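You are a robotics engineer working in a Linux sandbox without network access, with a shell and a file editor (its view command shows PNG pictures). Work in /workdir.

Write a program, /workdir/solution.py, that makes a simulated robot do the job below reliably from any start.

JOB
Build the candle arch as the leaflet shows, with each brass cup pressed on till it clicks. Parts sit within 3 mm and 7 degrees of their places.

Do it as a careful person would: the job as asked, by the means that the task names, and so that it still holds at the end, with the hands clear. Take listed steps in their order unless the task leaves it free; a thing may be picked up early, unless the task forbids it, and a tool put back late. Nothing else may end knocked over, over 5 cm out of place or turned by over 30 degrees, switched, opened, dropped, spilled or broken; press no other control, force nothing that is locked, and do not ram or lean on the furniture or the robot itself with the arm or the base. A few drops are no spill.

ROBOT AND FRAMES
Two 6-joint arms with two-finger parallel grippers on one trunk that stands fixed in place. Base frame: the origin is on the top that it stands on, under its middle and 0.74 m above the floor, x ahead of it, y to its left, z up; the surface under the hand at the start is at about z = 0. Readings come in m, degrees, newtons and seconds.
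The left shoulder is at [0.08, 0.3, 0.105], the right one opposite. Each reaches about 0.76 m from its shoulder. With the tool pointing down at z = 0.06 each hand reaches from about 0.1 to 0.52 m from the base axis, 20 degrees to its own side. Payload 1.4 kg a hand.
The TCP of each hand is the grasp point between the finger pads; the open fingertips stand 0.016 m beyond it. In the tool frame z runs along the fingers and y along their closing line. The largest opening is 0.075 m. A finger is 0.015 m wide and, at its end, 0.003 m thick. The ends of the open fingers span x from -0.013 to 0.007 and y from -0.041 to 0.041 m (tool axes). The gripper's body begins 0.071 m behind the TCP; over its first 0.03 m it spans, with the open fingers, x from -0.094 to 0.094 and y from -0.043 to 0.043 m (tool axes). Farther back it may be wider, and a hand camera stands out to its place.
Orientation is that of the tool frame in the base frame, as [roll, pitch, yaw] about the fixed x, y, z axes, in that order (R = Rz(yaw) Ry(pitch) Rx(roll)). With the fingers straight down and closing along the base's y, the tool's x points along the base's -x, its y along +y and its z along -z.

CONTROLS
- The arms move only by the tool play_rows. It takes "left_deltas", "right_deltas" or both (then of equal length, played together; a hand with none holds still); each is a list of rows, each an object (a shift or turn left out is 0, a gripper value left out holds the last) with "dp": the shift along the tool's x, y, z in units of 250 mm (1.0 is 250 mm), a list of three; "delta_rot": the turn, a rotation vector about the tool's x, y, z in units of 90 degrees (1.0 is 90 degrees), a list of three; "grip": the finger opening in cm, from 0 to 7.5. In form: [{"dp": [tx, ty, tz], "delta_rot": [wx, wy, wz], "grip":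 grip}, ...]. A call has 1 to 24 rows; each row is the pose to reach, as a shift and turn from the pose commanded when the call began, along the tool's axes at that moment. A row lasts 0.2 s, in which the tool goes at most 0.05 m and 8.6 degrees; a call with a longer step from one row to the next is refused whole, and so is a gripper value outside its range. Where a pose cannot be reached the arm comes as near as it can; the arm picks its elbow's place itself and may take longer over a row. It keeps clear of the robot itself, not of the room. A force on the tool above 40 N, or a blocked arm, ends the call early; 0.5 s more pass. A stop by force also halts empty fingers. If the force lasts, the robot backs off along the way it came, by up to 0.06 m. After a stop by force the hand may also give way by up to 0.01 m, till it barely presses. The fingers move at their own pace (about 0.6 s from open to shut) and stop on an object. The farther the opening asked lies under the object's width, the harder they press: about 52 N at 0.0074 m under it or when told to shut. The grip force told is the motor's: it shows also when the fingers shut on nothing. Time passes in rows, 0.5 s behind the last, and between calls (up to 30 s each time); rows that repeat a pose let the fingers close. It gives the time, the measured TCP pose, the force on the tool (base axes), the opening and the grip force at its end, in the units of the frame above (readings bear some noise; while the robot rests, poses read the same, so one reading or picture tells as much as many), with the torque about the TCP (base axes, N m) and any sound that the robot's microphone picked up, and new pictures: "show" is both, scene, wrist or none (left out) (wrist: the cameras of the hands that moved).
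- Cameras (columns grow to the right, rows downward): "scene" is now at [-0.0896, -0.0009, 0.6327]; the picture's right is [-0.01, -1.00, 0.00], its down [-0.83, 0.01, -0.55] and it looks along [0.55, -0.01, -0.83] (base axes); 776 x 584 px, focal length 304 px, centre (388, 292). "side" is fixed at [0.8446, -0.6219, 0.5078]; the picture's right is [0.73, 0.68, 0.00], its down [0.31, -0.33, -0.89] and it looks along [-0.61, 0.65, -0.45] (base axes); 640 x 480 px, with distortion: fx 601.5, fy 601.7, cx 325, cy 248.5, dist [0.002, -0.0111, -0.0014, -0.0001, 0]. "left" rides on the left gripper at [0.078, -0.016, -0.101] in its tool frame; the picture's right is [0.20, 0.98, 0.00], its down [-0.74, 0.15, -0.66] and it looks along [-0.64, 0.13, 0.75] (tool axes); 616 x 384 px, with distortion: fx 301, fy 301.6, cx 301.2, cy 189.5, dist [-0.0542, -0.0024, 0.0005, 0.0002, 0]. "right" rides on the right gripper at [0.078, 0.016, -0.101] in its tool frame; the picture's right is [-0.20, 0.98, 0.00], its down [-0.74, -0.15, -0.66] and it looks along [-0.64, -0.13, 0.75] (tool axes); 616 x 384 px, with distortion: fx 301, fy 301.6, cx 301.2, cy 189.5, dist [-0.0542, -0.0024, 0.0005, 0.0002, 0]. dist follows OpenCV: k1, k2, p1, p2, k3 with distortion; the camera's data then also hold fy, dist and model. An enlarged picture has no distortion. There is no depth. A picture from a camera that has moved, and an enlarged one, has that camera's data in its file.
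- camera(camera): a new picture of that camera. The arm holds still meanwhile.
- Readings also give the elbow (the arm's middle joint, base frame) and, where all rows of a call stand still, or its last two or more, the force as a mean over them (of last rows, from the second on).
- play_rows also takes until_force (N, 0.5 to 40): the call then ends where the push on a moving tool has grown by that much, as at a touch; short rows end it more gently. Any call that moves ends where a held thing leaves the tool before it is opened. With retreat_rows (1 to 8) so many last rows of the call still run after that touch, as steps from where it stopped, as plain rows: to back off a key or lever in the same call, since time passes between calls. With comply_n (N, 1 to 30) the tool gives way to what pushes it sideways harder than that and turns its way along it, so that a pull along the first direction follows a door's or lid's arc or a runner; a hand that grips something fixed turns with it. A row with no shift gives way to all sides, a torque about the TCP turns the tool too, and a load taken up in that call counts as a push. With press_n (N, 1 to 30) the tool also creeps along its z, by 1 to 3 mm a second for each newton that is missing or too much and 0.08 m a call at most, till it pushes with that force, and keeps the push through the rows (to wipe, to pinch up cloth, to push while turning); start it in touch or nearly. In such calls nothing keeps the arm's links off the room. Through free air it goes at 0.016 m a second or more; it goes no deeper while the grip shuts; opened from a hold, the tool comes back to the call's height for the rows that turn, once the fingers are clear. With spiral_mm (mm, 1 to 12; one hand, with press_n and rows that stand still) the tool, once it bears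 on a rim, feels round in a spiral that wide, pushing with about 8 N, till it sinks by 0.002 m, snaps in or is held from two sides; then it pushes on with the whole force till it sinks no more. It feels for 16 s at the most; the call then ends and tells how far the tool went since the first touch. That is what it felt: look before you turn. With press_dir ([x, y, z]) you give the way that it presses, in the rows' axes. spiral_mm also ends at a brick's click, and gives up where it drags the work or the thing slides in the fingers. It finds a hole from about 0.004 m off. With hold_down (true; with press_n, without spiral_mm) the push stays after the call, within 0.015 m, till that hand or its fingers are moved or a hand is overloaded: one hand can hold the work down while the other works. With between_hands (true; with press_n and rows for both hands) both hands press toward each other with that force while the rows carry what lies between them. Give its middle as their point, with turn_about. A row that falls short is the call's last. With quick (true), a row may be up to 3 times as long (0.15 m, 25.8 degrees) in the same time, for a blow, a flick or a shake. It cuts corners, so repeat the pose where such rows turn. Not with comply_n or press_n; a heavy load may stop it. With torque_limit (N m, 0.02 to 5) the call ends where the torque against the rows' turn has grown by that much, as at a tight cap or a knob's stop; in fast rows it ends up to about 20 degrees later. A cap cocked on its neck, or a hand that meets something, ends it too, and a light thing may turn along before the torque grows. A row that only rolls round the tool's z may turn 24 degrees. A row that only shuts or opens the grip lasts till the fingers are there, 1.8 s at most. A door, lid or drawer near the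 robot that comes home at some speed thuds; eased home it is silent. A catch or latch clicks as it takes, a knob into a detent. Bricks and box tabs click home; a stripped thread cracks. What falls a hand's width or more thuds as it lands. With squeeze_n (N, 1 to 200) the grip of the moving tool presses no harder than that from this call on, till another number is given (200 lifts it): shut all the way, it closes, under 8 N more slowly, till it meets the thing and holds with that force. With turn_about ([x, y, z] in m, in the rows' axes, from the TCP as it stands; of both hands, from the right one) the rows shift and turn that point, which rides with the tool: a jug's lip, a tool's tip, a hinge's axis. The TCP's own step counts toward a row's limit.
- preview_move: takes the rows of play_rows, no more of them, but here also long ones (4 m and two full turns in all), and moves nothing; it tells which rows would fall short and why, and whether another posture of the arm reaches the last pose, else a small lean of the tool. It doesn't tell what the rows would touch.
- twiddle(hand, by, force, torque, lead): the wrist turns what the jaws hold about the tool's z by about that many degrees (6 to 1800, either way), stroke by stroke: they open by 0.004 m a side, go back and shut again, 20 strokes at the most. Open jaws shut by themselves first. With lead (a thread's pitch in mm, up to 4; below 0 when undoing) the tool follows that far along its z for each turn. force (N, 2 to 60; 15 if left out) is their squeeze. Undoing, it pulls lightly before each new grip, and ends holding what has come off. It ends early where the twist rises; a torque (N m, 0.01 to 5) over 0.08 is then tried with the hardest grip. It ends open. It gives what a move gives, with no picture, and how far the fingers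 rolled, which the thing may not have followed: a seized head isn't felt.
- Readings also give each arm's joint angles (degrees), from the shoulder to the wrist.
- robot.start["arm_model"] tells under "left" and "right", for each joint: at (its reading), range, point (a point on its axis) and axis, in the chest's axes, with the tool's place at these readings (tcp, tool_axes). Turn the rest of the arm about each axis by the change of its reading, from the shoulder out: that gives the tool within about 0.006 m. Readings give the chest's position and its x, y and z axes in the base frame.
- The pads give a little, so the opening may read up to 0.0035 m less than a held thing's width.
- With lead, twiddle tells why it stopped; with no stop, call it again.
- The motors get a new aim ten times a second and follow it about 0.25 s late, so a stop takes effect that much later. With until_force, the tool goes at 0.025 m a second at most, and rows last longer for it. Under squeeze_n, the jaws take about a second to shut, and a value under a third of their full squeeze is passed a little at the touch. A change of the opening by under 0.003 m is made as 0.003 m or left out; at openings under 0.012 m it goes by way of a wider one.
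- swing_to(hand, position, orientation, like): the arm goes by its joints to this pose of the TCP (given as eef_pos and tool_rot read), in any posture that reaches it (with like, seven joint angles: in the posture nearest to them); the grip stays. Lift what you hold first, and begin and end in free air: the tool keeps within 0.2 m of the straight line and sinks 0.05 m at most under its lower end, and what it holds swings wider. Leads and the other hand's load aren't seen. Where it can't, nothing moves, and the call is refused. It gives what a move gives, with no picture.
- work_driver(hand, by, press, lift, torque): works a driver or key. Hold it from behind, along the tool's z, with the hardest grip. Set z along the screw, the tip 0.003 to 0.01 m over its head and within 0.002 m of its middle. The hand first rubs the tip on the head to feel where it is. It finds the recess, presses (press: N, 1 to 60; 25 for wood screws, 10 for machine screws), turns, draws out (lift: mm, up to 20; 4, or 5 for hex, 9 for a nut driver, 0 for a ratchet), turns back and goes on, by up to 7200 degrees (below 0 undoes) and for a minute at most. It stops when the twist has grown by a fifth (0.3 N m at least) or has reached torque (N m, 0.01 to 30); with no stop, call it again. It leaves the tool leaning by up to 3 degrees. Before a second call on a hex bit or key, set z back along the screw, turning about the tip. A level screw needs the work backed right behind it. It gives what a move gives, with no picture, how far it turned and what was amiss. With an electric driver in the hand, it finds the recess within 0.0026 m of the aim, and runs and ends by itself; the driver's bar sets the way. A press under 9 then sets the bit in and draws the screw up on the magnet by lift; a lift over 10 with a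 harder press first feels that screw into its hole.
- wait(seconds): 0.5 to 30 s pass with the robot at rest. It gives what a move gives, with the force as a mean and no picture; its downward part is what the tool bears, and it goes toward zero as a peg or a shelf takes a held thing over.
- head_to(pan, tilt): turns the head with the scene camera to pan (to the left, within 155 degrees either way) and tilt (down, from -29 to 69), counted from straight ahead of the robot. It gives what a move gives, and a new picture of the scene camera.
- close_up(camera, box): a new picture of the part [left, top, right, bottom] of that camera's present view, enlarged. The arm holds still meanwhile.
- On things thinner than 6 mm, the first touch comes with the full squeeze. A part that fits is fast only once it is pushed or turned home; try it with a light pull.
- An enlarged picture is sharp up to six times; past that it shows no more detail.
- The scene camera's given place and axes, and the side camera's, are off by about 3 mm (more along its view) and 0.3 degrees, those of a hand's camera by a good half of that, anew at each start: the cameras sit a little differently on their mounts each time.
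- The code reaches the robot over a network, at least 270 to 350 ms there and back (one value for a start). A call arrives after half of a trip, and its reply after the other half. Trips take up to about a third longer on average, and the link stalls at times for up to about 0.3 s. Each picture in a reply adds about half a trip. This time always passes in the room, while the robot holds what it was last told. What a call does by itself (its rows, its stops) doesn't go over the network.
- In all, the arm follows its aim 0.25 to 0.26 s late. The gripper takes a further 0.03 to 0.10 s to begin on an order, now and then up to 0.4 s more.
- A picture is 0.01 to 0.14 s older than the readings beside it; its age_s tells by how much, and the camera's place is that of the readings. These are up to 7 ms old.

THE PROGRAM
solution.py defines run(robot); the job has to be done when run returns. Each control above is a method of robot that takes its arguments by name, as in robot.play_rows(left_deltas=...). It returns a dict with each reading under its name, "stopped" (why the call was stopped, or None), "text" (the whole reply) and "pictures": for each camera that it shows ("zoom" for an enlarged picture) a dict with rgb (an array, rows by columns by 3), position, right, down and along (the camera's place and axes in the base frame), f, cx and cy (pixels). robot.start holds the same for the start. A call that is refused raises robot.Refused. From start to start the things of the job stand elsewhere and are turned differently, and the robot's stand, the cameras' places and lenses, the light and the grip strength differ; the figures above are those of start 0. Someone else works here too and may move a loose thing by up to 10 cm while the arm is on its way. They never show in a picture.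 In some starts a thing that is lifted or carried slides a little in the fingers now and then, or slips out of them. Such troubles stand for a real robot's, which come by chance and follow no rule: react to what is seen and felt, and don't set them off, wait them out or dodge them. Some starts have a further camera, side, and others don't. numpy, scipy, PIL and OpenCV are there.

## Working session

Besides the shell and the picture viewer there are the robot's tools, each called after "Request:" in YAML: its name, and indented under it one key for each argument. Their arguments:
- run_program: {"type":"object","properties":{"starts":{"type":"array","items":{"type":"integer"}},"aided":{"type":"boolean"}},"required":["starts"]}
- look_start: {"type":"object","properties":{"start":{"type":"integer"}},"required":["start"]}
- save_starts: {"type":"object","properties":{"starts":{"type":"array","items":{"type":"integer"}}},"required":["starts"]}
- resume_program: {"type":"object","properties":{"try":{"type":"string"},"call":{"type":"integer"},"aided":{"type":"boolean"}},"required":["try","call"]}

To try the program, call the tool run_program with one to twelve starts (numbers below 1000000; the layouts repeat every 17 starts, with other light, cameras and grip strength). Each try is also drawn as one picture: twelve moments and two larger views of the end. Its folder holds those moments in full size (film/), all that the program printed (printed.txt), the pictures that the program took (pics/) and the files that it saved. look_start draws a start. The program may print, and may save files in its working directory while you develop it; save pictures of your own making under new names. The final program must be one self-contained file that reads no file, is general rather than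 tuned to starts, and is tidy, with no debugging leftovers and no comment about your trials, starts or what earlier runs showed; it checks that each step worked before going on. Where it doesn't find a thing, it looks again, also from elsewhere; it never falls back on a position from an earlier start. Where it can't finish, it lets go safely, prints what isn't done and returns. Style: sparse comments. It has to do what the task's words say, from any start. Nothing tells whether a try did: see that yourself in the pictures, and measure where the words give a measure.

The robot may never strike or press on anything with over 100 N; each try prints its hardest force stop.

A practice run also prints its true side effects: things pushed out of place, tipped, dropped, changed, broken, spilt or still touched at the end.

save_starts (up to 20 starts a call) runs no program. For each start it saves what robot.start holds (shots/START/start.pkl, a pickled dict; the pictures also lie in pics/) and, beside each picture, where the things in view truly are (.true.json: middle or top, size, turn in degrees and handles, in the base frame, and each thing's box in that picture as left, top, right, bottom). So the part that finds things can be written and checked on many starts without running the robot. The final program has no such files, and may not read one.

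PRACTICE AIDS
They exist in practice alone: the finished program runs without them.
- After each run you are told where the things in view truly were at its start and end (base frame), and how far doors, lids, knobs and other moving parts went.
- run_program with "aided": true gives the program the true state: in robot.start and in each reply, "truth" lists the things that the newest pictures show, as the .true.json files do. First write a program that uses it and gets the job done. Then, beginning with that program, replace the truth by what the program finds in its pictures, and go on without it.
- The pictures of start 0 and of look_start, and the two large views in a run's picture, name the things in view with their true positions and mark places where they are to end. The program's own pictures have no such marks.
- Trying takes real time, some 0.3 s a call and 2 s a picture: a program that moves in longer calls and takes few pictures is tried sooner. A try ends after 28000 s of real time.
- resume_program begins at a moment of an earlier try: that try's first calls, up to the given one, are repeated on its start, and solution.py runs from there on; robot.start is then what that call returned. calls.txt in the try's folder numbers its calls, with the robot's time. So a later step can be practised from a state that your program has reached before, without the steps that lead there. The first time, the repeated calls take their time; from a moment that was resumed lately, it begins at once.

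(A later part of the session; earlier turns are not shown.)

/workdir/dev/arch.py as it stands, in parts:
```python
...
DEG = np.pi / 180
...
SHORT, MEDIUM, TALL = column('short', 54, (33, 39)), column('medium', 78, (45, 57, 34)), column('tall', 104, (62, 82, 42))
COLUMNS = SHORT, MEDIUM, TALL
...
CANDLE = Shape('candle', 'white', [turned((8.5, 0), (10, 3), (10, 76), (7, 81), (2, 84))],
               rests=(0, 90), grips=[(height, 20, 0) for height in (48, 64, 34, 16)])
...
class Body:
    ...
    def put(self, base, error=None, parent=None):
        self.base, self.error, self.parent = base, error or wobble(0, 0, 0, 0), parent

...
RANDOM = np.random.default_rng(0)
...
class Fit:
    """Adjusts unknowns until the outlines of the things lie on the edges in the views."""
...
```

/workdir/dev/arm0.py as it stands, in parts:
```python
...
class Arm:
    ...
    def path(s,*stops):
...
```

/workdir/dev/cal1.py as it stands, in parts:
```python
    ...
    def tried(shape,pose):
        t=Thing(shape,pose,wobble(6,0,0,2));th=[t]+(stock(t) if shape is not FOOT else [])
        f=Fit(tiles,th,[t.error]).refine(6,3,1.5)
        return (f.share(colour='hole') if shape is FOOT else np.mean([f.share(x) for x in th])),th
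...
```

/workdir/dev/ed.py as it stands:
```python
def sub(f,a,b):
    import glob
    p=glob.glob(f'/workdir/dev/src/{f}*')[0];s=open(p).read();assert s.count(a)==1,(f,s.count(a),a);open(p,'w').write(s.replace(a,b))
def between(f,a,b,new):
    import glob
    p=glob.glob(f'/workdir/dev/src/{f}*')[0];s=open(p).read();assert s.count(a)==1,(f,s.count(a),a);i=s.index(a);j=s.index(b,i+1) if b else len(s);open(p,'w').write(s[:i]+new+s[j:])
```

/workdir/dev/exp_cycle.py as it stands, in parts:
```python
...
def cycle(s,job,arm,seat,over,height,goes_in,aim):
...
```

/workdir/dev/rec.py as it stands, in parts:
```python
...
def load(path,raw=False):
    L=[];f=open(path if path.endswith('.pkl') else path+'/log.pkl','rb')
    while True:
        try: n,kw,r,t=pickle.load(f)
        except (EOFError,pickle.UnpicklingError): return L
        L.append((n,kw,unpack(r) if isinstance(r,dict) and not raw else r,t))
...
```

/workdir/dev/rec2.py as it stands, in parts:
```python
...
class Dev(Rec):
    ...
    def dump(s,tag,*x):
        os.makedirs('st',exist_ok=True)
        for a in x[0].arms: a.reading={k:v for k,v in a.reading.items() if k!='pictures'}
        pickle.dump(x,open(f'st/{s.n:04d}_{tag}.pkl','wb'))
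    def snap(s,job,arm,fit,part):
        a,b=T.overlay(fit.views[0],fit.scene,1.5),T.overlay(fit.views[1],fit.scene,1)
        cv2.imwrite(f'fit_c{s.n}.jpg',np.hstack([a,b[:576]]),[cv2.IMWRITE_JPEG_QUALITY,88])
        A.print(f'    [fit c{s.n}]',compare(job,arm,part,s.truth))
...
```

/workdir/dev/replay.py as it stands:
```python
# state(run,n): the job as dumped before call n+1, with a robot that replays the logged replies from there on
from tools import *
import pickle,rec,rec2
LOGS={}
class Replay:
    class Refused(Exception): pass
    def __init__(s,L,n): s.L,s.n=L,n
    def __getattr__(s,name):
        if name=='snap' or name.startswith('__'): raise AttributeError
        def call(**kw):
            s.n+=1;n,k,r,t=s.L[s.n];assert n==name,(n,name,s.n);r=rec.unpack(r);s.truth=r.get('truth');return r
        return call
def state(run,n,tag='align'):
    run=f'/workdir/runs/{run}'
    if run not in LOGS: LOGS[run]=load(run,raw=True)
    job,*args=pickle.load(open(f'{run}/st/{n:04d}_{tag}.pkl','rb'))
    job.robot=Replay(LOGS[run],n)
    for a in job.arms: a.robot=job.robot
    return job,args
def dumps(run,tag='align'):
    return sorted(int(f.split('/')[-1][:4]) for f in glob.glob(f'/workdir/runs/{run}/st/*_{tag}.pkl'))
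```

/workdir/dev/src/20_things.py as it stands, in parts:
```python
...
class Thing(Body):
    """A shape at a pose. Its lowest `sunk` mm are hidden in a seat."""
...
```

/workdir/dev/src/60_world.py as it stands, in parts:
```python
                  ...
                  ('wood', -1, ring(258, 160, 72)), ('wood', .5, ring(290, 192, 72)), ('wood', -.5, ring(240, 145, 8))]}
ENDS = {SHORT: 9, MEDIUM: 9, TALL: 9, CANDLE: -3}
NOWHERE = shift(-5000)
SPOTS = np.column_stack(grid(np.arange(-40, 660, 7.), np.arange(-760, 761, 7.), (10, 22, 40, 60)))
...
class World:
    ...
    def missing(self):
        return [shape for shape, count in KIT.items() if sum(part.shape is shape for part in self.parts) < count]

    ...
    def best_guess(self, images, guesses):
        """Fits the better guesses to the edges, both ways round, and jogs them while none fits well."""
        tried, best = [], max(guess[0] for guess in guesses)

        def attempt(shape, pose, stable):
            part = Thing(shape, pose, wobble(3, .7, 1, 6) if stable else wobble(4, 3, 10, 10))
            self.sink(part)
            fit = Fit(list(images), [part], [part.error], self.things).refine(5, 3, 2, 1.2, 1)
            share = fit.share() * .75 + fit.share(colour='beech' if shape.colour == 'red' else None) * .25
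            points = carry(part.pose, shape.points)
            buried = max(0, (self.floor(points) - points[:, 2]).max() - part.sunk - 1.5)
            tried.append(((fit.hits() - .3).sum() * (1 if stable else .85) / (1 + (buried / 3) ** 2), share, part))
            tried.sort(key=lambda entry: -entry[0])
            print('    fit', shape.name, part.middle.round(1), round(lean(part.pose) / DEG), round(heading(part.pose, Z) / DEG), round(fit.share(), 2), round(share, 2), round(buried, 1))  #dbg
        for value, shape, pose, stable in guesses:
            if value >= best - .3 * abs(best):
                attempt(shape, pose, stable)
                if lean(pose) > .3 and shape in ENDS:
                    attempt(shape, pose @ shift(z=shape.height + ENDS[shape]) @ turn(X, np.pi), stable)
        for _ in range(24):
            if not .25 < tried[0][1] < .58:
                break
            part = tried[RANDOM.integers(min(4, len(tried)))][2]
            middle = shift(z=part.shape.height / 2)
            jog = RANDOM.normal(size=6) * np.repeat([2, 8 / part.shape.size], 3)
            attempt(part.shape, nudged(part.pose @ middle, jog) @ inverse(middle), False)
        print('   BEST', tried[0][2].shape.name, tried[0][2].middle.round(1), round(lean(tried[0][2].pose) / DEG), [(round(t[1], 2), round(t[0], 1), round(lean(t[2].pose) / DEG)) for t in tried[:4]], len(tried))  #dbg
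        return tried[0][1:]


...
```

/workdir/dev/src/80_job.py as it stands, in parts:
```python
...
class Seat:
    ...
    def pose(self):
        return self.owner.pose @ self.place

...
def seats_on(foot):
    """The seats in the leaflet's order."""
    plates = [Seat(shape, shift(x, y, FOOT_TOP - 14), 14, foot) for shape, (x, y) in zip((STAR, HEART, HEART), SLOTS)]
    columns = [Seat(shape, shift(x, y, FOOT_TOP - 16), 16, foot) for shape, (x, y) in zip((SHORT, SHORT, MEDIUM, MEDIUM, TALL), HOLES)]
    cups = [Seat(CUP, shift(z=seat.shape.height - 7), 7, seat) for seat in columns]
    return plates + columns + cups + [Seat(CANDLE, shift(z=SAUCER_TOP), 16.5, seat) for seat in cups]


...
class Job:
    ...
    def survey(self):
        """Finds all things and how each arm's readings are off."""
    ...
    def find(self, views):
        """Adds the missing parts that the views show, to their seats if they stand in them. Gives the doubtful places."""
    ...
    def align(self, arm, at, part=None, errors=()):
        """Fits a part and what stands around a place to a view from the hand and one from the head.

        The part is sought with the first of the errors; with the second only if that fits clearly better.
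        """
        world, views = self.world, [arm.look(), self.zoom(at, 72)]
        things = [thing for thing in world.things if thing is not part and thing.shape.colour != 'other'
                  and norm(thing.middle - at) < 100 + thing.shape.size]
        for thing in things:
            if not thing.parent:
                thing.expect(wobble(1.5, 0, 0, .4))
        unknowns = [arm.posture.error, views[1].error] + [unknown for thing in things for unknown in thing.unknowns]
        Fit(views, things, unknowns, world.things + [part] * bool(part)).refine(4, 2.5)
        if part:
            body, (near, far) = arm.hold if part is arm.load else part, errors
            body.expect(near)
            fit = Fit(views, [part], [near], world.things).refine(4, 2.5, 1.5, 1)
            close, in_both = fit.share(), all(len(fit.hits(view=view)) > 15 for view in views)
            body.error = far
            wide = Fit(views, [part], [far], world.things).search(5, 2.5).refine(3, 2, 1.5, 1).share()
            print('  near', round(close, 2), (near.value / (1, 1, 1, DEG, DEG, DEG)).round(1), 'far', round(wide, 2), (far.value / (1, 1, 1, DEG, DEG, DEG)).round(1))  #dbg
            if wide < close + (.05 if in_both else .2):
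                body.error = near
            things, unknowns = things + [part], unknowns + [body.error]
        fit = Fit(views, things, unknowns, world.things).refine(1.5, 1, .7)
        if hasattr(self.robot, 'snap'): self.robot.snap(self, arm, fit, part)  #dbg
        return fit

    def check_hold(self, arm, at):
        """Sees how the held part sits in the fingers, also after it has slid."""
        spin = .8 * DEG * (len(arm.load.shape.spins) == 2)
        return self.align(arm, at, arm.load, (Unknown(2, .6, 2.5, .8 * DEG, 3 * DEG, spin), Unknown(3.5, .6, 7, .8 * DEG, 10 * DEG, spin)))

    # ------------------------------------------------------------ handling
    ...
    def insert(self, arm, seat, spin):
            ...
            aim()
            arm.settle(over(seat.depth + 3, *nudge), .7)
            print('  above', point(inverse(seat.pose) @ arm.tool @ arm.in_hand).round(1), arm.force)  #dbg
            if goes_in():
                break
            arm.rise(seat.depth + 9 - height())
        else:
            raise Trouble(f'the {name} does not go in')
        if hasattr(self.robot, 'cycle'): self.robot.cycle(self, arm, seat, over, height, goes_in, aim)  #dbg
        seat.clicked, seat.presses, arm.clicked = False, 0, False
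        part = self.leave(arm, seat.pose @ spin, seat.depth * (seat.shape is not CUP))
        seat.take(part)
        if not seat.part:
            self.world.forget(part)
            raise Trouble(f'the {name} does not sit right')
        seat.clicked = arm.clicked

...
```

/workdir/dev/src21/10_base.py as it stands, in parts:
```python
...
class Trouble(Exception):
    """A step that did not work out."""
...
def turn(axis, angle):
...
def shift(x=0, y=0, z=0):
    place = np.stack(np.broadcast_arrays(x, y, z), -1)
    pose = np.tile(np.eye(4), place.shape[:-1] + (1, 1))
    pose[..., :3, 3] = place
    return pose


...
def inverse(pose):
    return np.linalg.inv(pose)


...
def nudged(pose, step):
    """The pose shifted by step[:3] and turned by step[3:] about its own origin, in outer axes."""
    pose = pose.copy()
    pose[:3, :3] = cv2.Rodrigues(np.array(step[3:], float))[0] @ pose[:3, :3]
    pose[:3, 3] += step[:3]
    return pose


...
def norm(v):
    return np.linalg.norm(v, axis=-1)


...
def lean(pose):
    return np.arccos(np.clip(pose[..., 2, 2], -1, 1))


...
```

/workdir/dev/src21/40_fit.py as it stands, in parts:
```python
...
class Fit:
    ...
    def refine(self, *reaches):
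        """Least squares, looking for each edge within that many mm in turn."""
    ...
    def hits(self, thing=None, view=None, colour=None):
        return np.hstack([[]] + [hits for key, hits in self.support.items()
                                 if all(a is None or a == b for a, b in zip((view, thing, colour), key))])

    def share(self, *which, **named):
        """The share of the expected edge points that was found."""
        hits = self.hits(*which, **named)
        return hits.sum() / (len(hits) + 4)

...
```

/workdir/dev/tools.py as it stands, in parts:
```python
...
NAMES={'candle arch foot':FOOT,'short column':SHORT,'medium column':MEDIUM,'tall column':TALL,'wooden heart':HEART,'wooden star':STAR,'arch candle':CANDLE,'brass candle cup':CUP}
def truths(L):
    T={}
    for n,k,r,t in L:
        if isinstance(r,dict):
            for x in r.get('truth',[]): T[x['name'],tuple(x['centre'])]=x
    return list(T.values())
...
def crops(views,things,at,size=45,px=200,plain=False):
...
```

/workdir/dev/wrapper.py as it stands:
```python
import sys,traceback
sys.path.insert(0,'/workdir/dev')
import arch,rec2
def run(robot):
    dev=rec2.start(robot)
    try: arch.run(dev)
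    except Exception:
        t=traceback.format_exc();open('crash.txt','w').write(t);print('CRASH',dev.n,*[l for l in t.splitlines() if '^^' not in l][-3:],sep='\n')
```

```bash
cd /workdir; python3 - <<'E'
import sys,json;sys.path.insert(0,'dev')
import rec
L=rec.load('runs/022_start153',raw=True)
json.dump(L[212][1],open('dev/c212.json','w'))
print(L[212][1].keys(), [[round(v*250,2) for v in r['dp']] for r in L[212][1]['left_deltas']])
print(L[211][2]['time'],L[212][2]['time'],L[212][2]['text'][:900])
E
cat > solution.py <<'E'
import json,time,random
def show(r):
    print(r['time'],r['left_eef_pos'],r['left_wrist_force'],r.get('heard'),(r['stopped'] or '')[:20],[(round(x['centre'][0]*1000),round(x['centre'][1]*1000),round(x['centre'][2]*1000),x['tilt']) for x in r['truth'] if x['name'][:5] in('short','brass','candl')])
def run(robot):
    d=random.SystemRandom().uniform(0,.06);time.sleep(d);print('slept',round(d,3))
    show(robot.play_rows(**json.load(open('/workdir/dev/c212.json'))))
E
```

```text
dict_keys(['left_deltas', 'until_force']) [[0.48, 0.02, 0.81], [0.96, 0.04, 1.61], [1.44, 0.06, 2.42], [1.92, 0.09, 3.23], [2.4, 0.11, 4.03], [2.88, 0.13, 4.84], [3.36, 0.15, 5.64], [3.84, 0.17, 6.45]]
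443.6 446.0 time: 446.0
left_eef_pos: [0.3544, 0.1418, 0.0917]
left_tool_rot: [179.8, 30.8, 146.9]
left_wrist_force: [0.5, -0.1, 0.1]
left_wrist_torque: [-0.02, 0.0, 0.04]
left_finger_gap: 0.0245
left_grip_force: 52.0
left_joint angles: [27.6, -4.0, 0.0, 118.6, 34.7, 87.4, -4.8]
left_elbow: [0.0609, 0.2989, 0.3679]
right_eef_pos: [-0.2051, -0.5644, 0.2469]
right_tool_rot: [179.6, 25.3, 44.9]
right_wrist_force: [0.0, 0.4, 1.3]
right_wrist_torque: [0.01, -0.01, 0.06]
right_finger_gap: 0.0338
right_grip_force: 0.1
right_joint angles: [-135.3, 15.7, 0.0, 58.6, 80.4, 89.5, -0.2]
right_elbow: [-0.005, -0.3651, 0.3591]
left joints allow a turn about the tool's z of: [120.0, -130.0]
chest position: [0.0002, 0.0, 0.1052]
chest axes: [[1.0, 0.0, 0.0], [0.0, 1.0, 0.0], [0.0, 0.0, 1.0]]
head pan, tilt: [0.0, 57.0]
heard: thud
```

Request:
resume_program:
  try: "022_start153"
  call: 211
  aided: true

```text
start 153: the program ran to its end; ended at 446 s after 1 calls; force stops 0; side effects: arch cup0 is still touched; picture: runs/026_start153/film.png
truly, at the start (base frame, m): candle arch foot middle [0.35, 0.021, 0.014], turned -85.0 degrees; short column middle [0.396, 0.473, 0.027], turned 143.0 degrees; medium column middle [0.328, 0.192, 0.029], turned 3.0 degrees; tall column middle [0.34, 0.345, 0.06], turned -90.0 degrees; medium column middle [0.367, 0.265, 0.047], turned 146.0 degrees; short column middle [0.239, 0.215, 0.027], turned 50.0 degrees; wooden heart middle [0.272, 0.425, 0.034], turned -90.0 degrees; wooden star middle [0.272, 0.345, 0.039], turned -90.0 degrees; wooden heart middle [0.272, 0.265, 0.034], turned -90.0 degrees; arch candle middle [0.422, -0.187, 0.052], turned -93.0 degrees; arch candle middle [0.419, -0.235, 0.052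], turned -93.0 degrees; arch candle middle [0.417, -0.283, 0.052], turned -93.0 degrees; arch candle middle [0.414, -0.331, 0.052], turned -93.0 degrees; arch candle middle [0.412, -0.379, 0.052], turned -93.0 degrees; brass candle cup middle [0.279, -0.194, 0.022], turned -93.0 degrees; brass candle cup middle [0.16, -0.371, 0.014], turned -97.0 degrees
truly, at the end (base frame, m): candle arch foot middle [0.35, 0.021, 0.014], turned -85.0 degrees; short column middle [0.356, 0.142, 0.039], turned 82.0 degrees; medium column middle [0.374, -0.038, 0.06], turned -135.0 degrees; tall column middle [0.367, 0.023, 0.064], turned -143.0 degrees; medium column middle [0.362, 0.083, 0.051], turned 118.0 degrees; short column middle [0.377, -0.097, 0.039], turned 12.0 degrees; wooden heart middle [0.272, 0.425, 0.034], turned -90.0 degrees; wooden star middle [0.272, 0.345, 0.039], turned -90.0 degrees; wooden heart middle [0.272, 0.265, 0.034], turned -90.0 degrees; arch candle middle [0.422, -0.187, 0.052], turned -93.0 degrees; arch candle middle [0.419, -0.235, 0.052], turned -93.0 degrees; arch candle middle [0.417, -0.283, 0.052], turned -93.0 degrees; arch candle middle [0.414, -0.331, 0.052], turned -93.0 degrees; arch candle middle [0.412, -0.379, 0.052], turned -93.0 degrees; brass candle cup middle [0.356, 0.141, 0.075], turned -59.0 degrees; brass candle cup middle [0.16, -0.371, 0.014], turned -97.0 degrees
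slept 0.043
446.0 [0.3531, 0.1423, 0.0914] [-0.4, 1.0, 0.5] None  [(350, 21, 14, 0), (356, 142, 39, 1), (377, -97, 39, 0), (356, 141, 75, 1), (160, -371, 14, 0)]
```

Request:
resume_program:
  try: "022_start153"
  call: 211
  aided: true

```text
start 153: the program ran to its end; ended at 446 s after 1 calls; force stops 0; side effects: arch cup0 is still touched; picture: runs/027_start153/film.png
truly, at the start (base frame, m): candle arch foot middle [0.35, 0.021, 0.014], turned -85.0 degrees; short column middle [0.396, 0.473, 0.027], turned 143.0 degrees; medium column middle [0.328, 0.192, 0.029], turned 3.0 degrees; tall column middle [0.34, 0.345, 0.06], turned -90.0 degrees; medium column middle [0.367, 0.265, 0.047], turned 146.0 degrees; short column middle [0.239, 0.215, 0.027], turned 50.0 degrees; wooden heart middle [0.272, 0.425, 0.034], turned -90.0 degrees; wooden star middle [0.272, 0.345, 0.039], turned -90.0 degrees; wooden heart middle [0.272, 0.265, 0.034], turned -90.0 degrees; arch candle middle [0.422, -0.187, 0.052], turned -93.0 degrees; arch candle middle [0.419, -0.235, 0.052], turned -93.0 degrees; arch candle middle [0.417, -0.283, 0.052], turned -93.0 degrees; arch candle middle [0.414, -0.331, 0.052], turned -93.0 degrees; arch candle middle [0.412, -0.379, 0.052], turned -93.0 degrees; brass candle cup middle [0.279, -0.194, 0.022], turned -93.0 degrees; brass candle cup middle [0.16, -0.371, 0.014], turned -97.0 degrees
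truly, at the end (base frame, m): candle arch foot middle [0.362, 0.022, 0.014], turned -82.0 degrees; short column middle [0.361, 0.142, 0.04], turned 112.0 degrees; medium column middle [0.359, -0.063, 0.04], turned 127.0 degrees; tall column middle [0.067, 0.075, 0.036], turned -111.0 degrees; medium column middle [0.241, 0.021, 0.136], turned 96.0 degrees; short column middle [0.393, -0.094, 0.047], turned 47.0 degrees; wooden heart middle [0.272, 0.425, 0.034], turned -90.0 degrees; wooden star middle [0.272, 0.345, 0.039], turned -90.0 degrees; wooden heart middle [0.272, 0.265, 0.034], turned -90.0 degrees; arch candle middle [0.422, -0.187, 0.052], turned -93.0 degrees; arch candle middle [0.419, -0.235, 0.052], turned -93.0 degrees; arch candle middle [0.417, -0.283, 0.052], turned -93.0 degrees; arch candle middle [0.414, -0.331, 0.052], turned -93.0 degrees; arch candle middle [0.412, -0.379, 0.052], turned -93.0 degrees; brass candle cup middle [0.359, 0.141, 0.076], turned -58.0 degrees; brass candle cup middle [0.16, -0.371, 0.014], turned -97.0 degrees
slept 0.011
446.0 [0.3544, 0.142, 0.0918] [1.3, 0.6, -0.5] thud  [(359, 22, 14, 0), (361, 142, 40, 3), (390, -95, 39, 2), (359, 142, 76, 7), (160, -371, 14, 0)]
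```

Request:
resume_program:
  try: "022_start153"
  call: 211
  aided: true

```text
start 153: the program ran to its end; ended at 446 s after 1 calls; force stops 0; side effects: arch cup0 is still touched; picture: runs/028_start153/film.png
truly, at the start (base frame, m): candle arch foot middle [0.35, 0.021, 0.014], turned -85.0 degrees; short column middle [0.396, 0.473, 0.027], turned 143.0 degrees; medium column middle [0.328, 0.192, 0.029], turned 3.0 degrees; tall column middle [0.34, 0.345, 0.06], turned -90.0 degrees; medium column middle [0.367, 0.265, 0.047], turned 146.0 degrees; short column middle [0.239, 0.215, 0.027], turned 50.0 degrees; wooden heart middle [0.272, 0.425, 0.034], turned -90.0 degrees; wooden star middle [0.272, 0.345, 0.039], turned -90.0 degrees; wooden heart middle [0.272, 0.265, 0.034], turned -90.0 degrees; arch candle middle [0.422, -0.187, 0.052], turned -93.0 degrees; arch candle middle [0.419, -0.235, 0.052], turned -93.0 degrees; arch candle middle [0.417, -0.283, 0.052], turned -93.0 degrees; arch candle middle [0.414, -0.331, 0.052], turned -93.0 degrees; arch candle middle [0.412, -0.379, 0.052], turned -93.0 degrees; brass candle cup middle [0.279, -0.194, 0.022], turned -93.0 degrees; brass candle cup middle [0.16, -0.371, 0.014], turned -97.0 degrees
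truly, at the end (base frame, m): candle arch foot middle [0.35, 0.021, 0.014], turned -85.0 degrees; short column middle [0.356, 0.142, 0.039], turned 82.0 degrees; medium column middle [0.374, -0.038, 0.06], turned -135.0 degrees; tall column middle [0.367, 0.023, 0.064], turned -143.0 degrees; medium column middle [0.362, 0.083, 0.051], turned 118.0 degrees; short column middle [0.377, -0.097, 0.039], turned 12.0 degrees; wooden heart middle [0.272, 0.425, 0.034], turned -90.0 degrees; wooden star middle [0.272, 0.345, 0.039], turned -90.0 degrees; wooden heart middle [0.272, 0.265, 0.034], turned -90.0 degrees; arch candle middle [0.422, -0.187, 0.052], turned -93.0 degrees; arch candle middle [0.419, -0.235, 0.052], turned -93.0 degrees; arch candle middle [0.417, -0.283, 0.052], turned -93.0 degrees; arch candle middle [0.414, -0.331, 0.052], turned -93.0 degrees; arch candle middle [0.412, -0.379, 0.052], turned -93.0 degrees; brass candle cup middle [0.356, 0.141, 0.075], turned -59.0 degrees; brass candle cup middle [0.16, -0.371, 0.014], turned -97.0 degrees
slept 0.004
446.0 [0.3529, 0.1417, 0.0917] [1.2, 0.3, -0.5] None  [(350, 21, 14, 0), (356, 142, 39, 1), (377, -97, 39, 0), (356, 141, 75, 1), (160, -371, 14, 0)]
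```

Request:
resume_program:
  try: "022_start153"
  call: 211
  aided: true

```text
start 153: the program ran to its end; ended at 446 s after 1 calls; force stops 0; side effects: arch cup0 is still touched; picture: runs/029_start153/film.png
truly, at the start (base frame, m): candle arch foot middle [0.35, 0.021, 0.014], turned -85.0 degrees; short column middle [0.396, 0.473, 0.027], turned 143.0 degrees; medium column middle [0.328, 0.192, 0.029], turned 3.0 degrees; tall column middle [0.34, 0.345, 0.06], turned -90.0 degrees; medium column middle [0.367, 0.265, 0.047], turned 146.0 degrees; short column middle [0.239, 0.215, 0.027], turned 50.0 degrees; wooden heart middle [0.272, 0.425, 0.034], turned -90.0 degrees; wooden star middle [0.272, 0.345, 0.039], turned -90.0 degrees; wooden heart middle [0.272, 0.265, 0.034], turned -90.0 degrees; arch candle middle [0.422, -0.187, 0.052], turned -93.0 degrees; arch candle middle [0.419, -0.235, 0.052], turned -93.0 degrees; arch candle middle [0.417, -0.283, 0.052], turned -93.0 degrees; arch candle middle [0.414, -0.331, 0.052], turned -93.0 degrees; arch candle middle [0.412, -0.379, 0.052], turned -93.0 degrees; brass candle cup middle [0.279, -0.194, 0.022], turned -93.0 degrees; brass candle cup middle [0.16, -0.371, 0.014], turned -97.0 degrees
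truly, at the end (base frame, m): candle arch foot middle [0.362, 0.022, 0.014], turned -82.0 degrees; short column middle [0.361, 0.142, 0.04], turned 112.0 degrees; medium column middle [0.359, -0.063, 0.04], turned 127.0 degrees; tall column middle [0.067, 0.075, 0.036], turned -111.0 degrees; medium column middle [0.241, 0.021, 0.136], turned 96.0 degrees; short column middle [0.393, -0.094, 0.047], turned 47.0 degrees; wooden heart middle [0.272, 0.425, 0.034], turned -90.0 degrees; wooden star middle [0.272, 0.345, 0.039], turned -90.0 degrees; wooden heart middle [0.272, 0.265, 0.034], turned -90.0 degrees; arch candle middle [0.422, -0.187, 0.052], turned -93.0 degrees; arch candle middle [0.419, -0.235, 0.052], turned -93.0 degrees; arch candle middle [0.417, -0.283, 0.052], turned -93.0 degrees; arch candle middle [0.414, -0.331, 0.052], turned -93.0 degrees; arch candle middle [0.412, -0.379, 0.052], turned -93.0 degrees; brass candle cup middle [0.359, 0.141, 0.076], turned -58.0 degrees; brass candle cup middle [0.16, -0.371, 0.014], turned -97.0 degrees
slept 0.024
446.0 [0.3544, 0.142, 0.0918] [1.3, 0.6, -0.5] thud  [(359, 22, 14, 0), (361, 142, 40, 3), (390, -95, 39, 2), (359, 142, 76, 7), (160, -371, 14, 0)]
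```

```bash
cd /workdir
cp dev/wrapper.py solution.py; cat dev/ed.py dev/build.py; for r in 161 164; do grep -E "BEST|filled|search" runs/022_start$r/dbg.txt | grep -A1 -E "column|search" | head -24 | cut -c1-200; echo; done
```

```text
def sub(f,a,b):
    import glob
    p=glob.glob(f'/workdir/dev/src/{f}*')[0];s=open(p).read();assert s.count(a)==1,(f,s.count(a),a);open(p,'w').write(s.replace(a,b))
def between(f,a,b,new):
    import glob
    p=glob.glob(f'/workdir/dev/src/{f}*')[0];s=open(p).read();assert s.count(a)==1,(f,s.count(a),a);i=s.index(a);j=s.index(b,i+1) if b else len(s);open(p,'w').write(s[:i]+new+s[j:])
import glob,sys
src='\n\n'.join(open(f).read().rstrip('\n')+'\n' for f in sorted(glob.glob('/workdir/dev/src/*.py')))
open('/workdir/dev/arch.py','w').write(src)
if 'final' in sys.argv:
    src=''.join(l for l in src.splitlines(True) if '#dbg' not in l)
    open('/workdir/solution.py','w').write(src)
print(src.count('\n'),'lines')
c36    BEST medium column [384.8 269.7  47.2] 0 [(0.87, 206.6, 0), (0.86, 175.6, 0), (0.36, 47.2, 28), (0.34, 44.7, 153)] 6
c36    filled 0.68 6 [387. 262.  22.]
c36    BEST tall column [391.  372.3  27.9] 95 [(0.19, -40.0, 95), (0.17, -44.9, 85)] 2
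c36    filled 0.49 6 [408. 346.  22.]
c36    BEST medium column [308.4 416.6  47.2] 0 [(0.84, 159.4, 0), (0.84, 135.3, 0), (0.43, 47.1, 156), (0.39, 38.2, 27)] 8
c36    filled 0.52 6 [303. 416.  22.]
c36    BEST tall column [349.4 385.3  55.4] 35 [(0.36, 29.6, 35), (0.35, 28.0, 35), (0.34, 26.8, 36), (0.39, 25.7, 31)] 30
c36    filled 0.07 6 [366. 402.  22.]
c36    BEST tall column [349.5 385.   54. ] 36 [(0.34, 26.0, 36), (0.34, 24.7, 36), (0.38, 24.5, 31), (0.38, 22.5, 31)] 28
c36    filled 0.08 6 [331. 381.  60.]
c36 search: missing ['short column'] looks at [[219.0, -357.0, 17.0], [391.0, 372.0, 28.0], [349.0, 385.0, 55.0]]
c47    BEST cup [ 219.5 -357.4   16.5] 43 [(0.69, 90.7, 43), (0.5, 51.6, 48), (0.51, 45.8, 41), (0.45, 30.8, 135)] 15
--
c47    BEST tall column [390.7 372.6  26.9] 90 [(0.19, -46.5, 90), (0.18, -46.9, 93), (0.18, -60.3, 89), (0.18, -62.5, 89)] 4
c47    filled 0.57 6 [408. 346.  22.]
c47    BEST tall column [390.6 371.4  27.4] 84 [(0.21, -37.4, 84), (0.19, -43.7, 95), (0.2, -55.5, 89), (0.17, -59.6, 89)] 4
c47    filled 0.49 6 [366. 402.  22.]
c47 search: missing ['short column'] looks at [[150.0, -480.0, 15.0], [420.0, -480.0, 15.0], [150.0, -240.0, 15.0], [420.0, -240.0, 15.0], [150.0, 0.0, 15.0], [420.0, 0.0, 15.0], [150.0, 240.0, 15.0],
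c66    BEST tall column [391.6 372.2  23.1] 93 [(0.2, -43.5, 93), (0.17, -53.9, 88), (0.18, -56.5, 89), (0.18, -58.4, 89)] 4
c66    filled 0.53 6 [415. 346.  22.]
c66    BEST tall column [390.7 372.8  25.6] 90 [(0.2, -44.0, 90), (0.18, -47.0, 91)] 2
c66    filled 0.5 6 [366. 402.  22.]
c66 search: missing ['short column'] looks at []

c36    BEST medium column [383.1 470.7  47. ] 0 [(0.85, 230.3, 0), (0.83, 188.8, 0), (0.27, -4.4, 47), (0.24, -13.8, 131)] 8
c36    filled 0.65 6 [380. 472.  22.]
c36    BEST medium column [389.7 428.7  47. ] 0 [(0.88, 207.1, 0), (0.58, 102.2, 0), (0.59, 90.7, 0), (0.44, 58.1, 12)] 10
c36    filled 0.6 6 [387. 430.  22.]
c36    BEST medium column [386.3 632.6  27. ] 65 [(0.51, 47.4, 65), (0.52, 46.1, 69), (0.51, 45.1, 69), (0.51, 45.0, 64)] 30
c36    filled 0.36 6 [366. 612.  22.]
c36    BEST tall column [385.9 631.9  33.1] 82 [(0.45, 42.4, 82), (0.45, 41.1, 82), (0.44, 39.1, 82), (0.43, 38.4, 82)] 32
c36    filled 0.03 6 [366. 605.  22.]
c36    BEST tall column [391.1 638.5  24.7] 78 [(0.54, 51.4, 78), (0.5, 49.8, 79), (0.5, 47.2, 82), (0.5, 45.5, 84)] 28
c36    filled -0.07 6 [387. 647.  60.]
c36    BEST medium column [387.3 633.9  20.4] 79 [(0.59, 35.9, 79), (0.48, 32.1, 90), (0.43, 31.3, 93), (0.48, 30.1, 88)] 26
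c36    filled 0.02 6 [429. 675.  22.]
c36 search: missing ['short column'] looks at [[89.0, -74.0, 14.0], [386.0, 633.0, 27.0], [383.0, 471.0, 47.0], [390.0, 429.0, 47.0]]
c55    BEST cup [ 90.6 -73.2  14. ] 0 [(0.67, 76.0, 0), (0.45, 28.1, 180), (0.47, 27.2, 32), (0.42, 19.7, 40)] 6
--
c55    BEST medium column [383.  470.6  47.2] 0 [(0.86, 254.1, 0), (0.85, 217.0, 0), (0.23, -20.5, 35), (0.2, -32.0, 144)] 10
c55    filled 0.75 6 [380. 472.  22.]
c55    BEST medium column [389.5 428.7  47.2] 0 [(0.88, 292.2, 0), (0.88, 250.4, 0), (0.51, 123.5, 0), (0.48, 96.0, 0)] 4
c55    filled 0.69 6 [387. 430.  22.]
c55    BEST tall column [389.  636.3  30.5] 86 [(0.29, 14.7, 86), (0.29, 13.4, 86), (0.29, 11.9, 86), (0.29, 6.9, 89)] 26
c55    filled 0.42 6 [366. 612.  22.]
c55    BEST tall column [388.9 636.4  30.5] 86 [(0.3, 16.8, 86), (0.3, 12.1, 86), (0.3, 11.3, 87), (0.3, 11.2, 87)] 26
c55    filled 0.43 6 [408. 661.  22.]
c55 search: missing ['short column'] looks at [[150.0, -480.0, 15.0], [420.0, -480.0, 15.0], [150.0, -240.0, 15.0], [420.0, -240.0, 15.0], [150.0, 0.0, 15.0], [420.0, 0.0, 15.0], [150.0, 240.0, 15.0],
```

```bash
cd /workdir/dev; export OMP_NUM_THREADS=1 OPENBLAS_NUM_THREADS=1; grep -v -E "^c[0-9]+ +(fit|filled)" ../runs/022_start153/dbg.txt | grep -n -E "column|search" | head -50 | cut -c1-220
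```

```text
14:c36    BEST medium column [328.9 185.9  33.8] 125 [(0.62, 163.1, 125), (0.51, 103.2, 131), (0.47, 89.9, 133), (0.38, 54.5, 139)] 18
15:c36    BEST medium column [367.4 266.4  47. ] 0 [(0.9, 186.8, 0), (0.9, 158.7, 0)] 2
16:c36    BEST short column [239.7 216.2  26.2] 1 [(0.83, 179.1, 1), (0.83, 145.6, 1), (0.41, 57.0, 155), (0.41, 53.6, 160)] 10
17:c36    BEST medium column [387.9 466.5  43.5] 150 [(0.42, 33.5, 150), (0.49, 30.6, 156), (0.48, 30.0, 156), (0.4, 29.3, 150)] 30
18:c36    BEST short column [405.  482.9  18.3] 68 [(0.46, 31.2, 68), (0.45, 28.5, 88), (0.43, 27.6, 69), (0.43, 26.3, 66)] 30
19:c36 search: missing [] looks at [[329.0, 186.0, 34.0], [388.0, 467.0, 44.0], [405.0, 483.0, 18.0]]
20:c51    BEST medium column [328.9 185.9  33.8] 124 [(0.61, 179.8, 124), (0.53, 139.5, 127), (0.46, 87.5, 137), (0.39, 48.6, 41)] 13
21:c51    BEST short column [396.1 474.4  26.9] 1 [(0.86, 203.1, 1), (0.86, 173.9, 1)] 2
22:c51 search: missing [] looks at []
23:c51 plan short column left 48 cost 0.7 direct
26:c54 seize short column [396.4 474.3  26.9] moved [ 0.3 -0.1  0. ] share [0.81, 0.79] q [27. 24. -6. 63.  2. -2.] open 12.0
30:c62 aim short column share [[0.67, 0.86], [0.88, 0.95], [0.88, 0.95]] hold [ 0.2  0.2  1.2 -0.4  1.8  0. ] foot [-0.3  0.8] at [ 1.9 -2.3 44.1] q [-29.  15.   2.  64.   0.   4.]
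33:c66 aim short column share [[0.62, 0.83], [0.88, 0.96], [0.88, 0.96]] hold [-0.1  0.2  0.2 -0.4 -0.2  0. ] foot [ 0.  -0.6] at [-0.6  0.1 25.4] q [-29.  14.   8.  58.   0.   4.]
41:c76 plan short column right 55 cost 1.5 direct
44:c82 seize short column [240.1 216.4  26.2] moved [0.4 0.2 0. ] share [0.76, 0.0] q [ 69.  39. -27.  50.  -0.  -5.] open 12.0
48:c90 aim short column share [[0.66, 0.86], [0.91, 0.96], [0.91, 0.96]] hold [-0.4  0.1  1.4  0.   1.1  0. ] foot [ 0.5 -0.3] at [ 0.9 -4.4 45.8] q [32.  7. 16. 41. -0. -4.]
51:c94 aim short column share [[0.75, 0.85], [0.88, 0.97], [0.88, 0.97]] hold [-0.3 -0.1  0.2  0.2 -0.5  0. ] foot [-0.3  0.2] at [ 1.3  0.1 24. ] q [32.  8. 21. 35.  0. -5.]
59:c102 plan medium column left 50 cost 0.6 direct
62:c108 seize medium column [367.4 267.   47.2] moved [-0.4  0.4  0.2] share [0.85, 0.91] q [-7. -1. 17. 58.  1. -1.] open 12.0
66:c116 aim medium column share [[0.78, 0.88], [0.87, 0.96], [0.87, 0.96]] hold [ 0.9 -0.1  1.7 -0.2  0.6  0. ] foot [-0.2  0. ] at [ 1.7 -1.  42.6] q [-36.  16.  -1.  59.   1.  -3.]
69:c119 aim medium column share [[0.78, 0.85], [0.9, 0.96], [0.9, 0.96]] hold [-0.1 -0.   0.2 -0.  -0.2  0. ] foot [-0.1  0.1] at [-0.1 -0.3 25.1] q [-36.  16.   3.  54.   1.  -3.]
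77:c128 plan medium column left 115 cost 20.5 relay
80:c131 seize medium column [329.  186.4  34.2] moved [ 0.4 -0.1  0.3] share [0.66, 0.69] q [-17. -11.  35.  50. -14.  64.] open 12.0
88:c146 plan medium column left 61 cost 3.4 direct
91:c150 seize medium column [231.1 140.   10.3] moved [ 0.4  0.2 -0.3] share [0.68, 0.0] q [-83.  18.  22.  74.  30.  44.] open 12.0
95:c159 aim medium column share [[0.55, 0.0], [0.82, 0.95], [0.82, 0.95]] hold [-0.2  0.2  1.2  0.3  0.4  0. ] foot [ 0.2 -0.5] at [-5.3 -3.9 38.6] q [-48.   5.  28.   5.   4.  -5.]
98:c162 aim medium column share [[0.51, 0.0], [0.9, 0.94], [0.9, 0.94]] hold [-0.1 -0.1  0.1  0.1  0.1  0. ] foot [ 0.3 -0. ] at [-0.2 -0.5 25.2] q [-49.   6.  30.  -1.   4.  -5.]
106:c171 plan tall column left 50 cost 0.8 direct
109:c174 seize tall column [340.  346.5  60.1] moved [-0.5 -0.5  0.1] share [0.86, 0.9] q [ 9. -7. 15. 66.  2. -3.] open 12.0
113:c182 aim tall column share [[0.69, 0.91], [0.86, 0.96], [0.86, 0.96]] hold [0.8 0.4 0.3 0.3 1.  0. ] foot [-0.2  0.3] at [ 1.2  1.9 43.5] q [-42.  27. -20.  67.  -0.   1.]
116:c186 aim tall column share [[0.71, 0.89], [0.85, 0.96], [0.85, 0.96]] hold [-0.2 -0.   0.1  0.1  0.   0. ] foot [-0.3 -0.2] at [-1.   0.2 23.7] q [-43.  25. -12.  61.  -0.   0.]
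```

```bash
cd /workdir/dev; export OMP_NUM_THREADS=1 OPENBLAS_NUM_THREADS=1; cat > t_flip.py <<'E'
from replay import *
A.print=lambda *a:None
def flipped(part):
    return Thing(part.shape,part.pose@shift(z=part.shape.height+ENDS[part.shape])@turn(X,np.pi),sunk=0)
ims=[]
for run in sys.argv[2:]:
    for n in dumps(run):
        job,args=state(run,n)
        arm,at,*rest=args
        if not rest or rest[0].shape not in COLUMNS: continue
        part=rest[0]
        try: fit=job.align(*args)
        except Exception as e: print(n,e);continue
        others=[t for t in job.world.things if t is not part]
        f=flipped(part);f.sunk=part.sunk-9 if part.sunk else 0
        res=[]
        for t in (part,f):
            F=Fit(fit.views,[t],[],others).refine(1);h=F.hits(colour='beech');res.append(f"{F.share(colour='beech'):.2f} {(h-.3).sum():5.0f}/{len(h):3d}")
        print(run,n,part.shape.name[:4],'held' if part is arm.load else 'sunk' if part.sunk else 'loose',round(lean(part.pose)/DEG),*res,sep='  ')
        if sys.argv[1]=='v' and 125<n<172: ims+=crops(fit.views,others+[part],part.middle,55,240,True)
if ims: cv2.imwrite('/tmp/f.png',np.vstack([np.hstack(ims[0::2]),np.hstack(ims[1::2])]))
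E
python3 t_flip.py v 022_start153
```

```text
022_start153  52  shor  loose  2  0.62    23/ 64  0.19    -7/ 67
022_start153  60  shor  held  2  0.69    22/ 49  0.41     5/ 32
022_start153  64  shor  held  0  0.65    20/ 49  0.29     1/ 30
022_start153  74  shor  sunk  1  0.77    16/ 27  0.12    -8/ 47
022_start153  80  shor  loose  1  0.55    10/ 32  0.42     5/ 32
022_start153  88  shor  held  1  0.62    21/ 57  0.39     6/ 46
022_start153  92  shor  held  0  0.74    27/ 54  0.35     4/ 47
022_start153  100  shor  sunk  1  0.49     6/ 19  0.31     2/ 27
022_start153  106  medi  loose  0  0.68    19/ 42  0.10    -9/ 44
022_start153  114  medi  held  1  0.81    30/ 52  0.33     2/ 34
022_start153  117  medi  held  0  0.80    28/ 50  0.30     1/ 34
022_start153  126  medi  sunk  0  0.60     9/ 23  0.34     3/ 35
022_start153  129  medi  loose  125  0.29     1/ 74  0.71    35/ 79
022_start153  137  medi  held  91  0.27    -1/ 73  0.65    34/ 92
022_start153  144  medi  loose  90  0.25    -2/ 71  0.60    29/ 88
022_start153  148  medi  loose  90  0.21    -2/ 35  0.46     7/ 34
022_start153  157  medi  held  1  0.05   -10/ 40  0.74    20/ 38
022_start153  160  medi  held  0  0.04   -10/ 40  0.77    21/ 38
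022_start153  169  medi  sunk  0  0.40     3/ 17  0.60    13/ 37
022_start153  172  tall  sunk  1  0.74    18/ 35  0.07   -13/ 58
022_start153  180  tall  held  1  0.68    22/ 50  0.38     4/ 33
022_start153  184  tall  held  0  0.66    20/ 49  0.47     8/ 34
022_start153  193  tall  sunk  1  0.57     8/ 22  0.52     9/ 34
```

View /tmp/f.png

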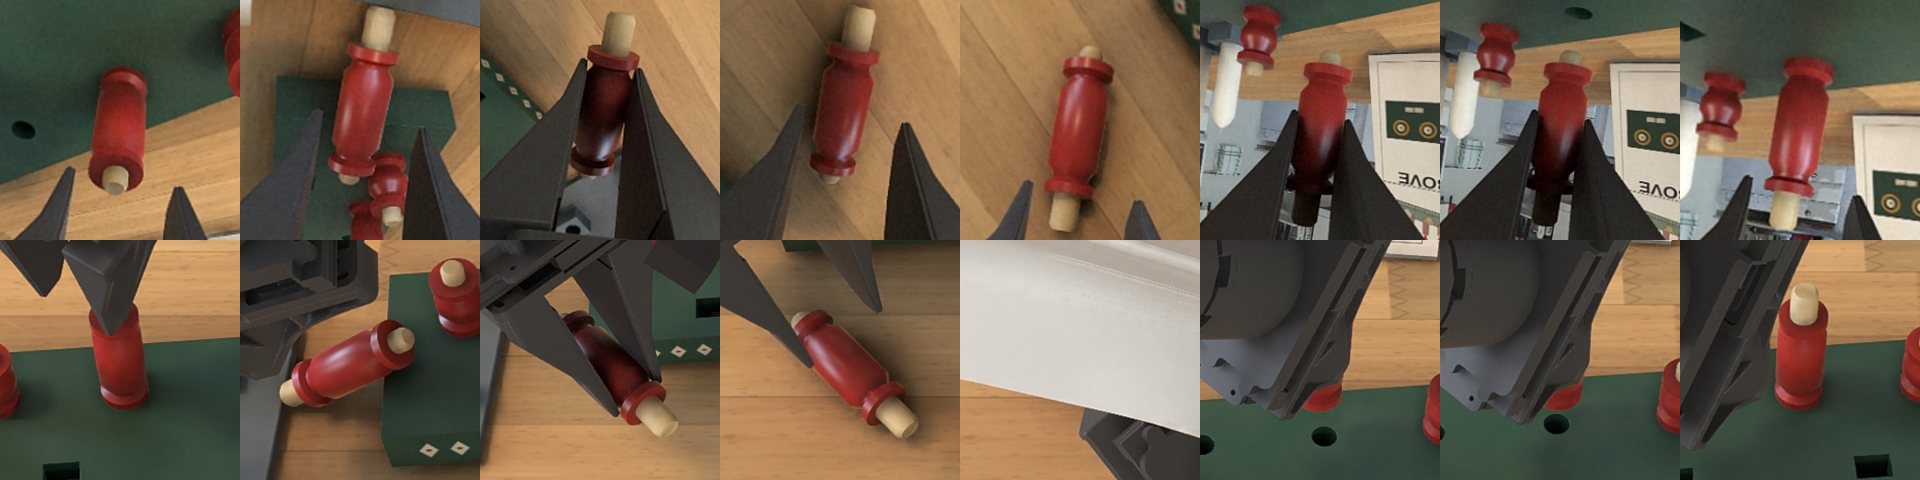

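```bash
cd /workdir/dev; export OMP_NUM_THREADS=1 OPENBLAS_NUM_THREADS=1; (python3 t_flip.py n 021_start138 021_start139 022_start157 > /tmp/a.txt 2>&1 &  python3 t_flip.py n 021_start143 021_start149 022_start158 > /tmp/b.txt 2>&1; wait); cat /tmp/a.txt /tmp/b.txt | awk '{print $6, $0}' | python3 -c "
import sys,re
rows=[]
for l in sys.stdin:
    m=re.findall(r'(\d\.\d\d) +(-?\d+)/ *(\d+)',l)
    if len(m)==2: rows.append((float(m[1][0])-float(m[0][0]),l.strip()))
rows.sort(reverse=True);print(len(rows))
for d,l in rows[:12]: print(round(d,2),l)
"
```

```text
121
0.23 0.00 021_start149  675  medi  loose  0  0.00     0/  0  0.23     1/  3
0.01 0.02 021_start149  689  medi  loose  1  0.02   -20/ 71  0.03   -18/ 66
-0.07 0.44 021_start149  603  medi  loose  5  0.44    13/ 80  0.37     7/ 80
-0.15 0.57 022_start158  200  tall  sunk  0  0.57    10/ 29  0.42     7/ 43
-0.16 0.29 021_start149  683  medi  held  7  0.29     1/ 55  0.13    -6/ 35
-0.19 0.68 021_start143  239  tall  sunk  0  0.68    12/ 24  0.49     9/ 37
-0.21 0.59 021_start149  141  shor  held  0  0.59    19/ 58  0.38     4/ 36
-0.23 0.75 022_start158  122  medi  held  1  0.75    28/ 55  0.52     9/ 32
-0.24 0.76 022_start158  192  tall  held  0  0.76    26/ 51  0.52    10/ 35
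-0.24 0.63 022_start157  132  medi  held  1  0.63    17/ 44  0.39     4/ 31
-0.26 0.58 021_start149  136  shor  held  1  0.58    19/ 58  0.32     2/ 36
-0.26 0.57 021_start138  253  medi  sunk  0  0.57     7/ 18  0.31     1/ 26
```

```bash
cd /workdir/dev; export OMP_NUM_THREADS=1 OPENBLAS_NUM_THREADS=1; python3 - <<'E'
from ed import *
sub('60',"ENDS = {SHORT: 9, MEDIUM: 9, TALL: 9, CANDLE: -3}\n","REVERSED = {shape: shift(z=shape.height + (9 if shape in COLUMNS else -3)) @ turn(X, np.pi) for shape in (*COLUMNS, CANDLE)}\n")
between('60',"        for value, shape, pose, stable in guesses:\n","        print('   BEST'",'''
        def both_ways(shape, pose, stable):
            attempt(shape, pose, stable)
            if lean(pose) > .3 and shape in REVERSED:
                attempt(shape, pose @ REVERSED[shape], stable)
        for value, *guess in sorted(guesses, key=lambda guess: -guess[0]):
            if not tried or value > best * (.7 if tried[0][1] > .65 else .25):
                both_ways(*guess)
        for _ in range(20):
            if not .25 < tried[0][1] < .58:
                break
            part = tried[RANDOM.integers(min(4, len(tried)))][2]
            middle = shift(z=part.shape.height / 2)
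            jog = RANDOM.normal(size=6) * np.repeat([2, 8 / part.shape.size], 3)
            attempt(part.shape, nudged(part.pose @ middle, jog) @ inverse(middle), False)
        if lean(tried[0][2].pose) > .3:
            both_ways(tried[0][2].shape, tried[0][2].pose, False)
''')
sub('80',"""        if hasattr(self.robot, 'snap'): self.robot.snap(self, arm, fit, part)  #dbg
""","""        if hasattr(self.robot, 'snap'): self.robot.snap(self, arm, fit, part)  #dbg
        if part and part.shape in COLUMNS:
            other = Thing(part.shape, part.local @ REVERSED[part.shape], parent=part.parent, sunk=max(0, part.sunk - 9))
            pegs = Fit(views, [other], [], [thing for thing in world.things if thing is not part]).refine(1).share(colour='beech')
            if pegs > max(.45, fit.share(part, colour='beech') + .15):
                part.put(other.base, parent=part.parent)
                raise Trouble('a column is the other way round')
""")
sub('80',"        if hasattr(self.robot, 'cycle'): self.robot.cycle(self, arm, seat, over, height, goes_in, aim)  #dbg\n","        if hasattr(type(self.robot), 'cycle'): self.robot.cycle(self, arm, seat, over, height, goes_in, aim)  #dbg\n")
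E
python3 build.py; grep -n ENDS src/*.py
cat > t_survey.py <<'E'
# replays the first survey of a run up to the first search pass, compares with the truth
from replay import *
import builtins
class Done(Exception): pass
def check(run,verbose):
    job,args=state(run,0,'survey');out=[]
    A.print=(lambda *a:builtins.print(*a) if str(a[0]).strip().startswith(('BEST','filled')) else 0) if verbose else (lambda *a:None)
    job.seats=seats_on(job.foot)
    def search(views,sure):
        t=time.process_time();job.doubt=job.find(views+[job.scene]);job.t=time.process_time()-t;raise Done
    job.search=search
    try: job.survey()
    except Done: pass
    T=[t for t in truths(job.robot.L[:job.robot.n]) if 'column' in t['name']]
    for t in T:
        c=np.array(t['centre'])*1000;P=[p for p in job.world.parts if p.shape is NAMES[t['name']]]
        p=min(P,key=lambda p:norm(p.middle-c)) if P else None
        if not p or norm(p.middle-c)>3 or abs(lean(p.pose)/DEG-t['tilt'])>6: out.append((t['name'],c.round().tolist(),t['tilt'],p and (p.middle.round().tolist(),round(lean(p.pose)/DEG))))
    print(run,'cpu',round(job.t),'missing',[s.name for s in job.world.missing()],'doubt',len(job.doubt),'BAD' if out else 'ok',out,flush=True)
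for run in sys.argv[1:]:
    if run!='v': check(run,'v' in sys.argv);LOGS.clear()
E
(python3 t_survey.py 022_start153 022_start161 022_start164 022_start154 2>&1 | tail -20 &  python3 t_survey.py 022_start157 022_start158 021_start139 021_start138 2>&1 | tail -20; wait)
```

```text
1708 lines
src/50_arm.py:10:FINGER_ENDS = (7, 0, 15.5), (-5, 0, 15.5)
src/80_job.py:394:        arm, tips = self.arms[a], carry(grasps.tool[g], FINGER_ENDS)[:, 2].min()
022_start157 cpu 20 missing [] doubt 0 BAD [('short column', [352.0, 317.0, 35.0], 0, ([352.0, 321.0, 35.0], 0)), ('medium column', [409.0, 271.0, 47.0], 0, ([409.0, 274.0, 47.0], 0)), ('tall column', [341.0, 360.0, 60.0], 0, ([341.0, 363.0, 60.0], 0)), ('medium column', [337.0, 401.0, 47.0], 0, ([337.0, 405.0, 47.0], 0)), ('short column', [375.0, 214.0, 27.0], 0, ([376.0, 217.0, 27.0], 1))]
022_start158 cpu 21 missing [] doubt 0 BAD [('short column', [395.0, 230.0, 35.0], 0, ([393.0, 232.0, 35.0], 1)), ('medium column', [437.0, 433.0, 47.0], 0, ([435.0, 435.0, 47.0], 0)), ('tall column', [340.0, 345.0, 60.0], 0, ([338.0, 347.0, 60.0], 0)), ('medium column', [411.0, 345.0, 47.0], 0, ([409.0, 347.0, 47.0], 0)), ('short column', [228.0, 470.0, 27.0], 0, ([226.0, 472.0, 27.0], 1))]
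Traceback (most recent call last):
  File "/workdir/dev/t_survey.py", line 21, in <module>
    if run!='v': check(run,'v' in sys.argv);LOGS.clear()
                 ~~~~~^^^^^^^^^^^^^^^^^^^^^
  File "/workdir/dev/t_survey.py", line 6, in check
    job,args=state(run,0,'survey');out=[]
             ~~~~~^^^^^^^^^^^^^^^^
  File "/workdir/dev/replay.py", line 16, in state
    job,*args=pickle.load(open(f'{run}/st/{n:04d}_{tag}.pkl','rb'))
                          ~~~~^^^^^^^^^^^^^^^^^^^^^^^^^^^^^^^^^^^^
FileNotFoundError: [Errno 2] No such file or directory: '/workdir/runs/021_start139/st/0000_survey.pkl'
022_start153 cpu 25 missing [] doubt 2 BAD [('short column', [396.0, 473.0, 27.0], 0, ([328.0, 184.0, 36.0], 56))]
022_start161 cpu 19 missing [] doubt 1 BAD [('short column', [368.0, 395.0, 35.0], 0, ([364.0, 398.0, 35.0], 0)), ('medium column', [389.0, 267.0, 47.0], 0, ([385.0, 270.0, 47.0], 0)), ('tall column', [340.0, 345.0, 60.0], 0, ([336.0, 348.0, 60.0], 0)), ('medium column', [313.0, 414.0, 47.0], 0, ([308.0, 417.0, 47.0], 0)), ('short column', [413.0, 348.0, 35.0], 0, ([409.0, 351.0, 35.0], 0))]
022_start164 cpu 22 missing [] doubt 1 ok []
022_start154 cpu 23 missing [] doubt 1 ok []
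```

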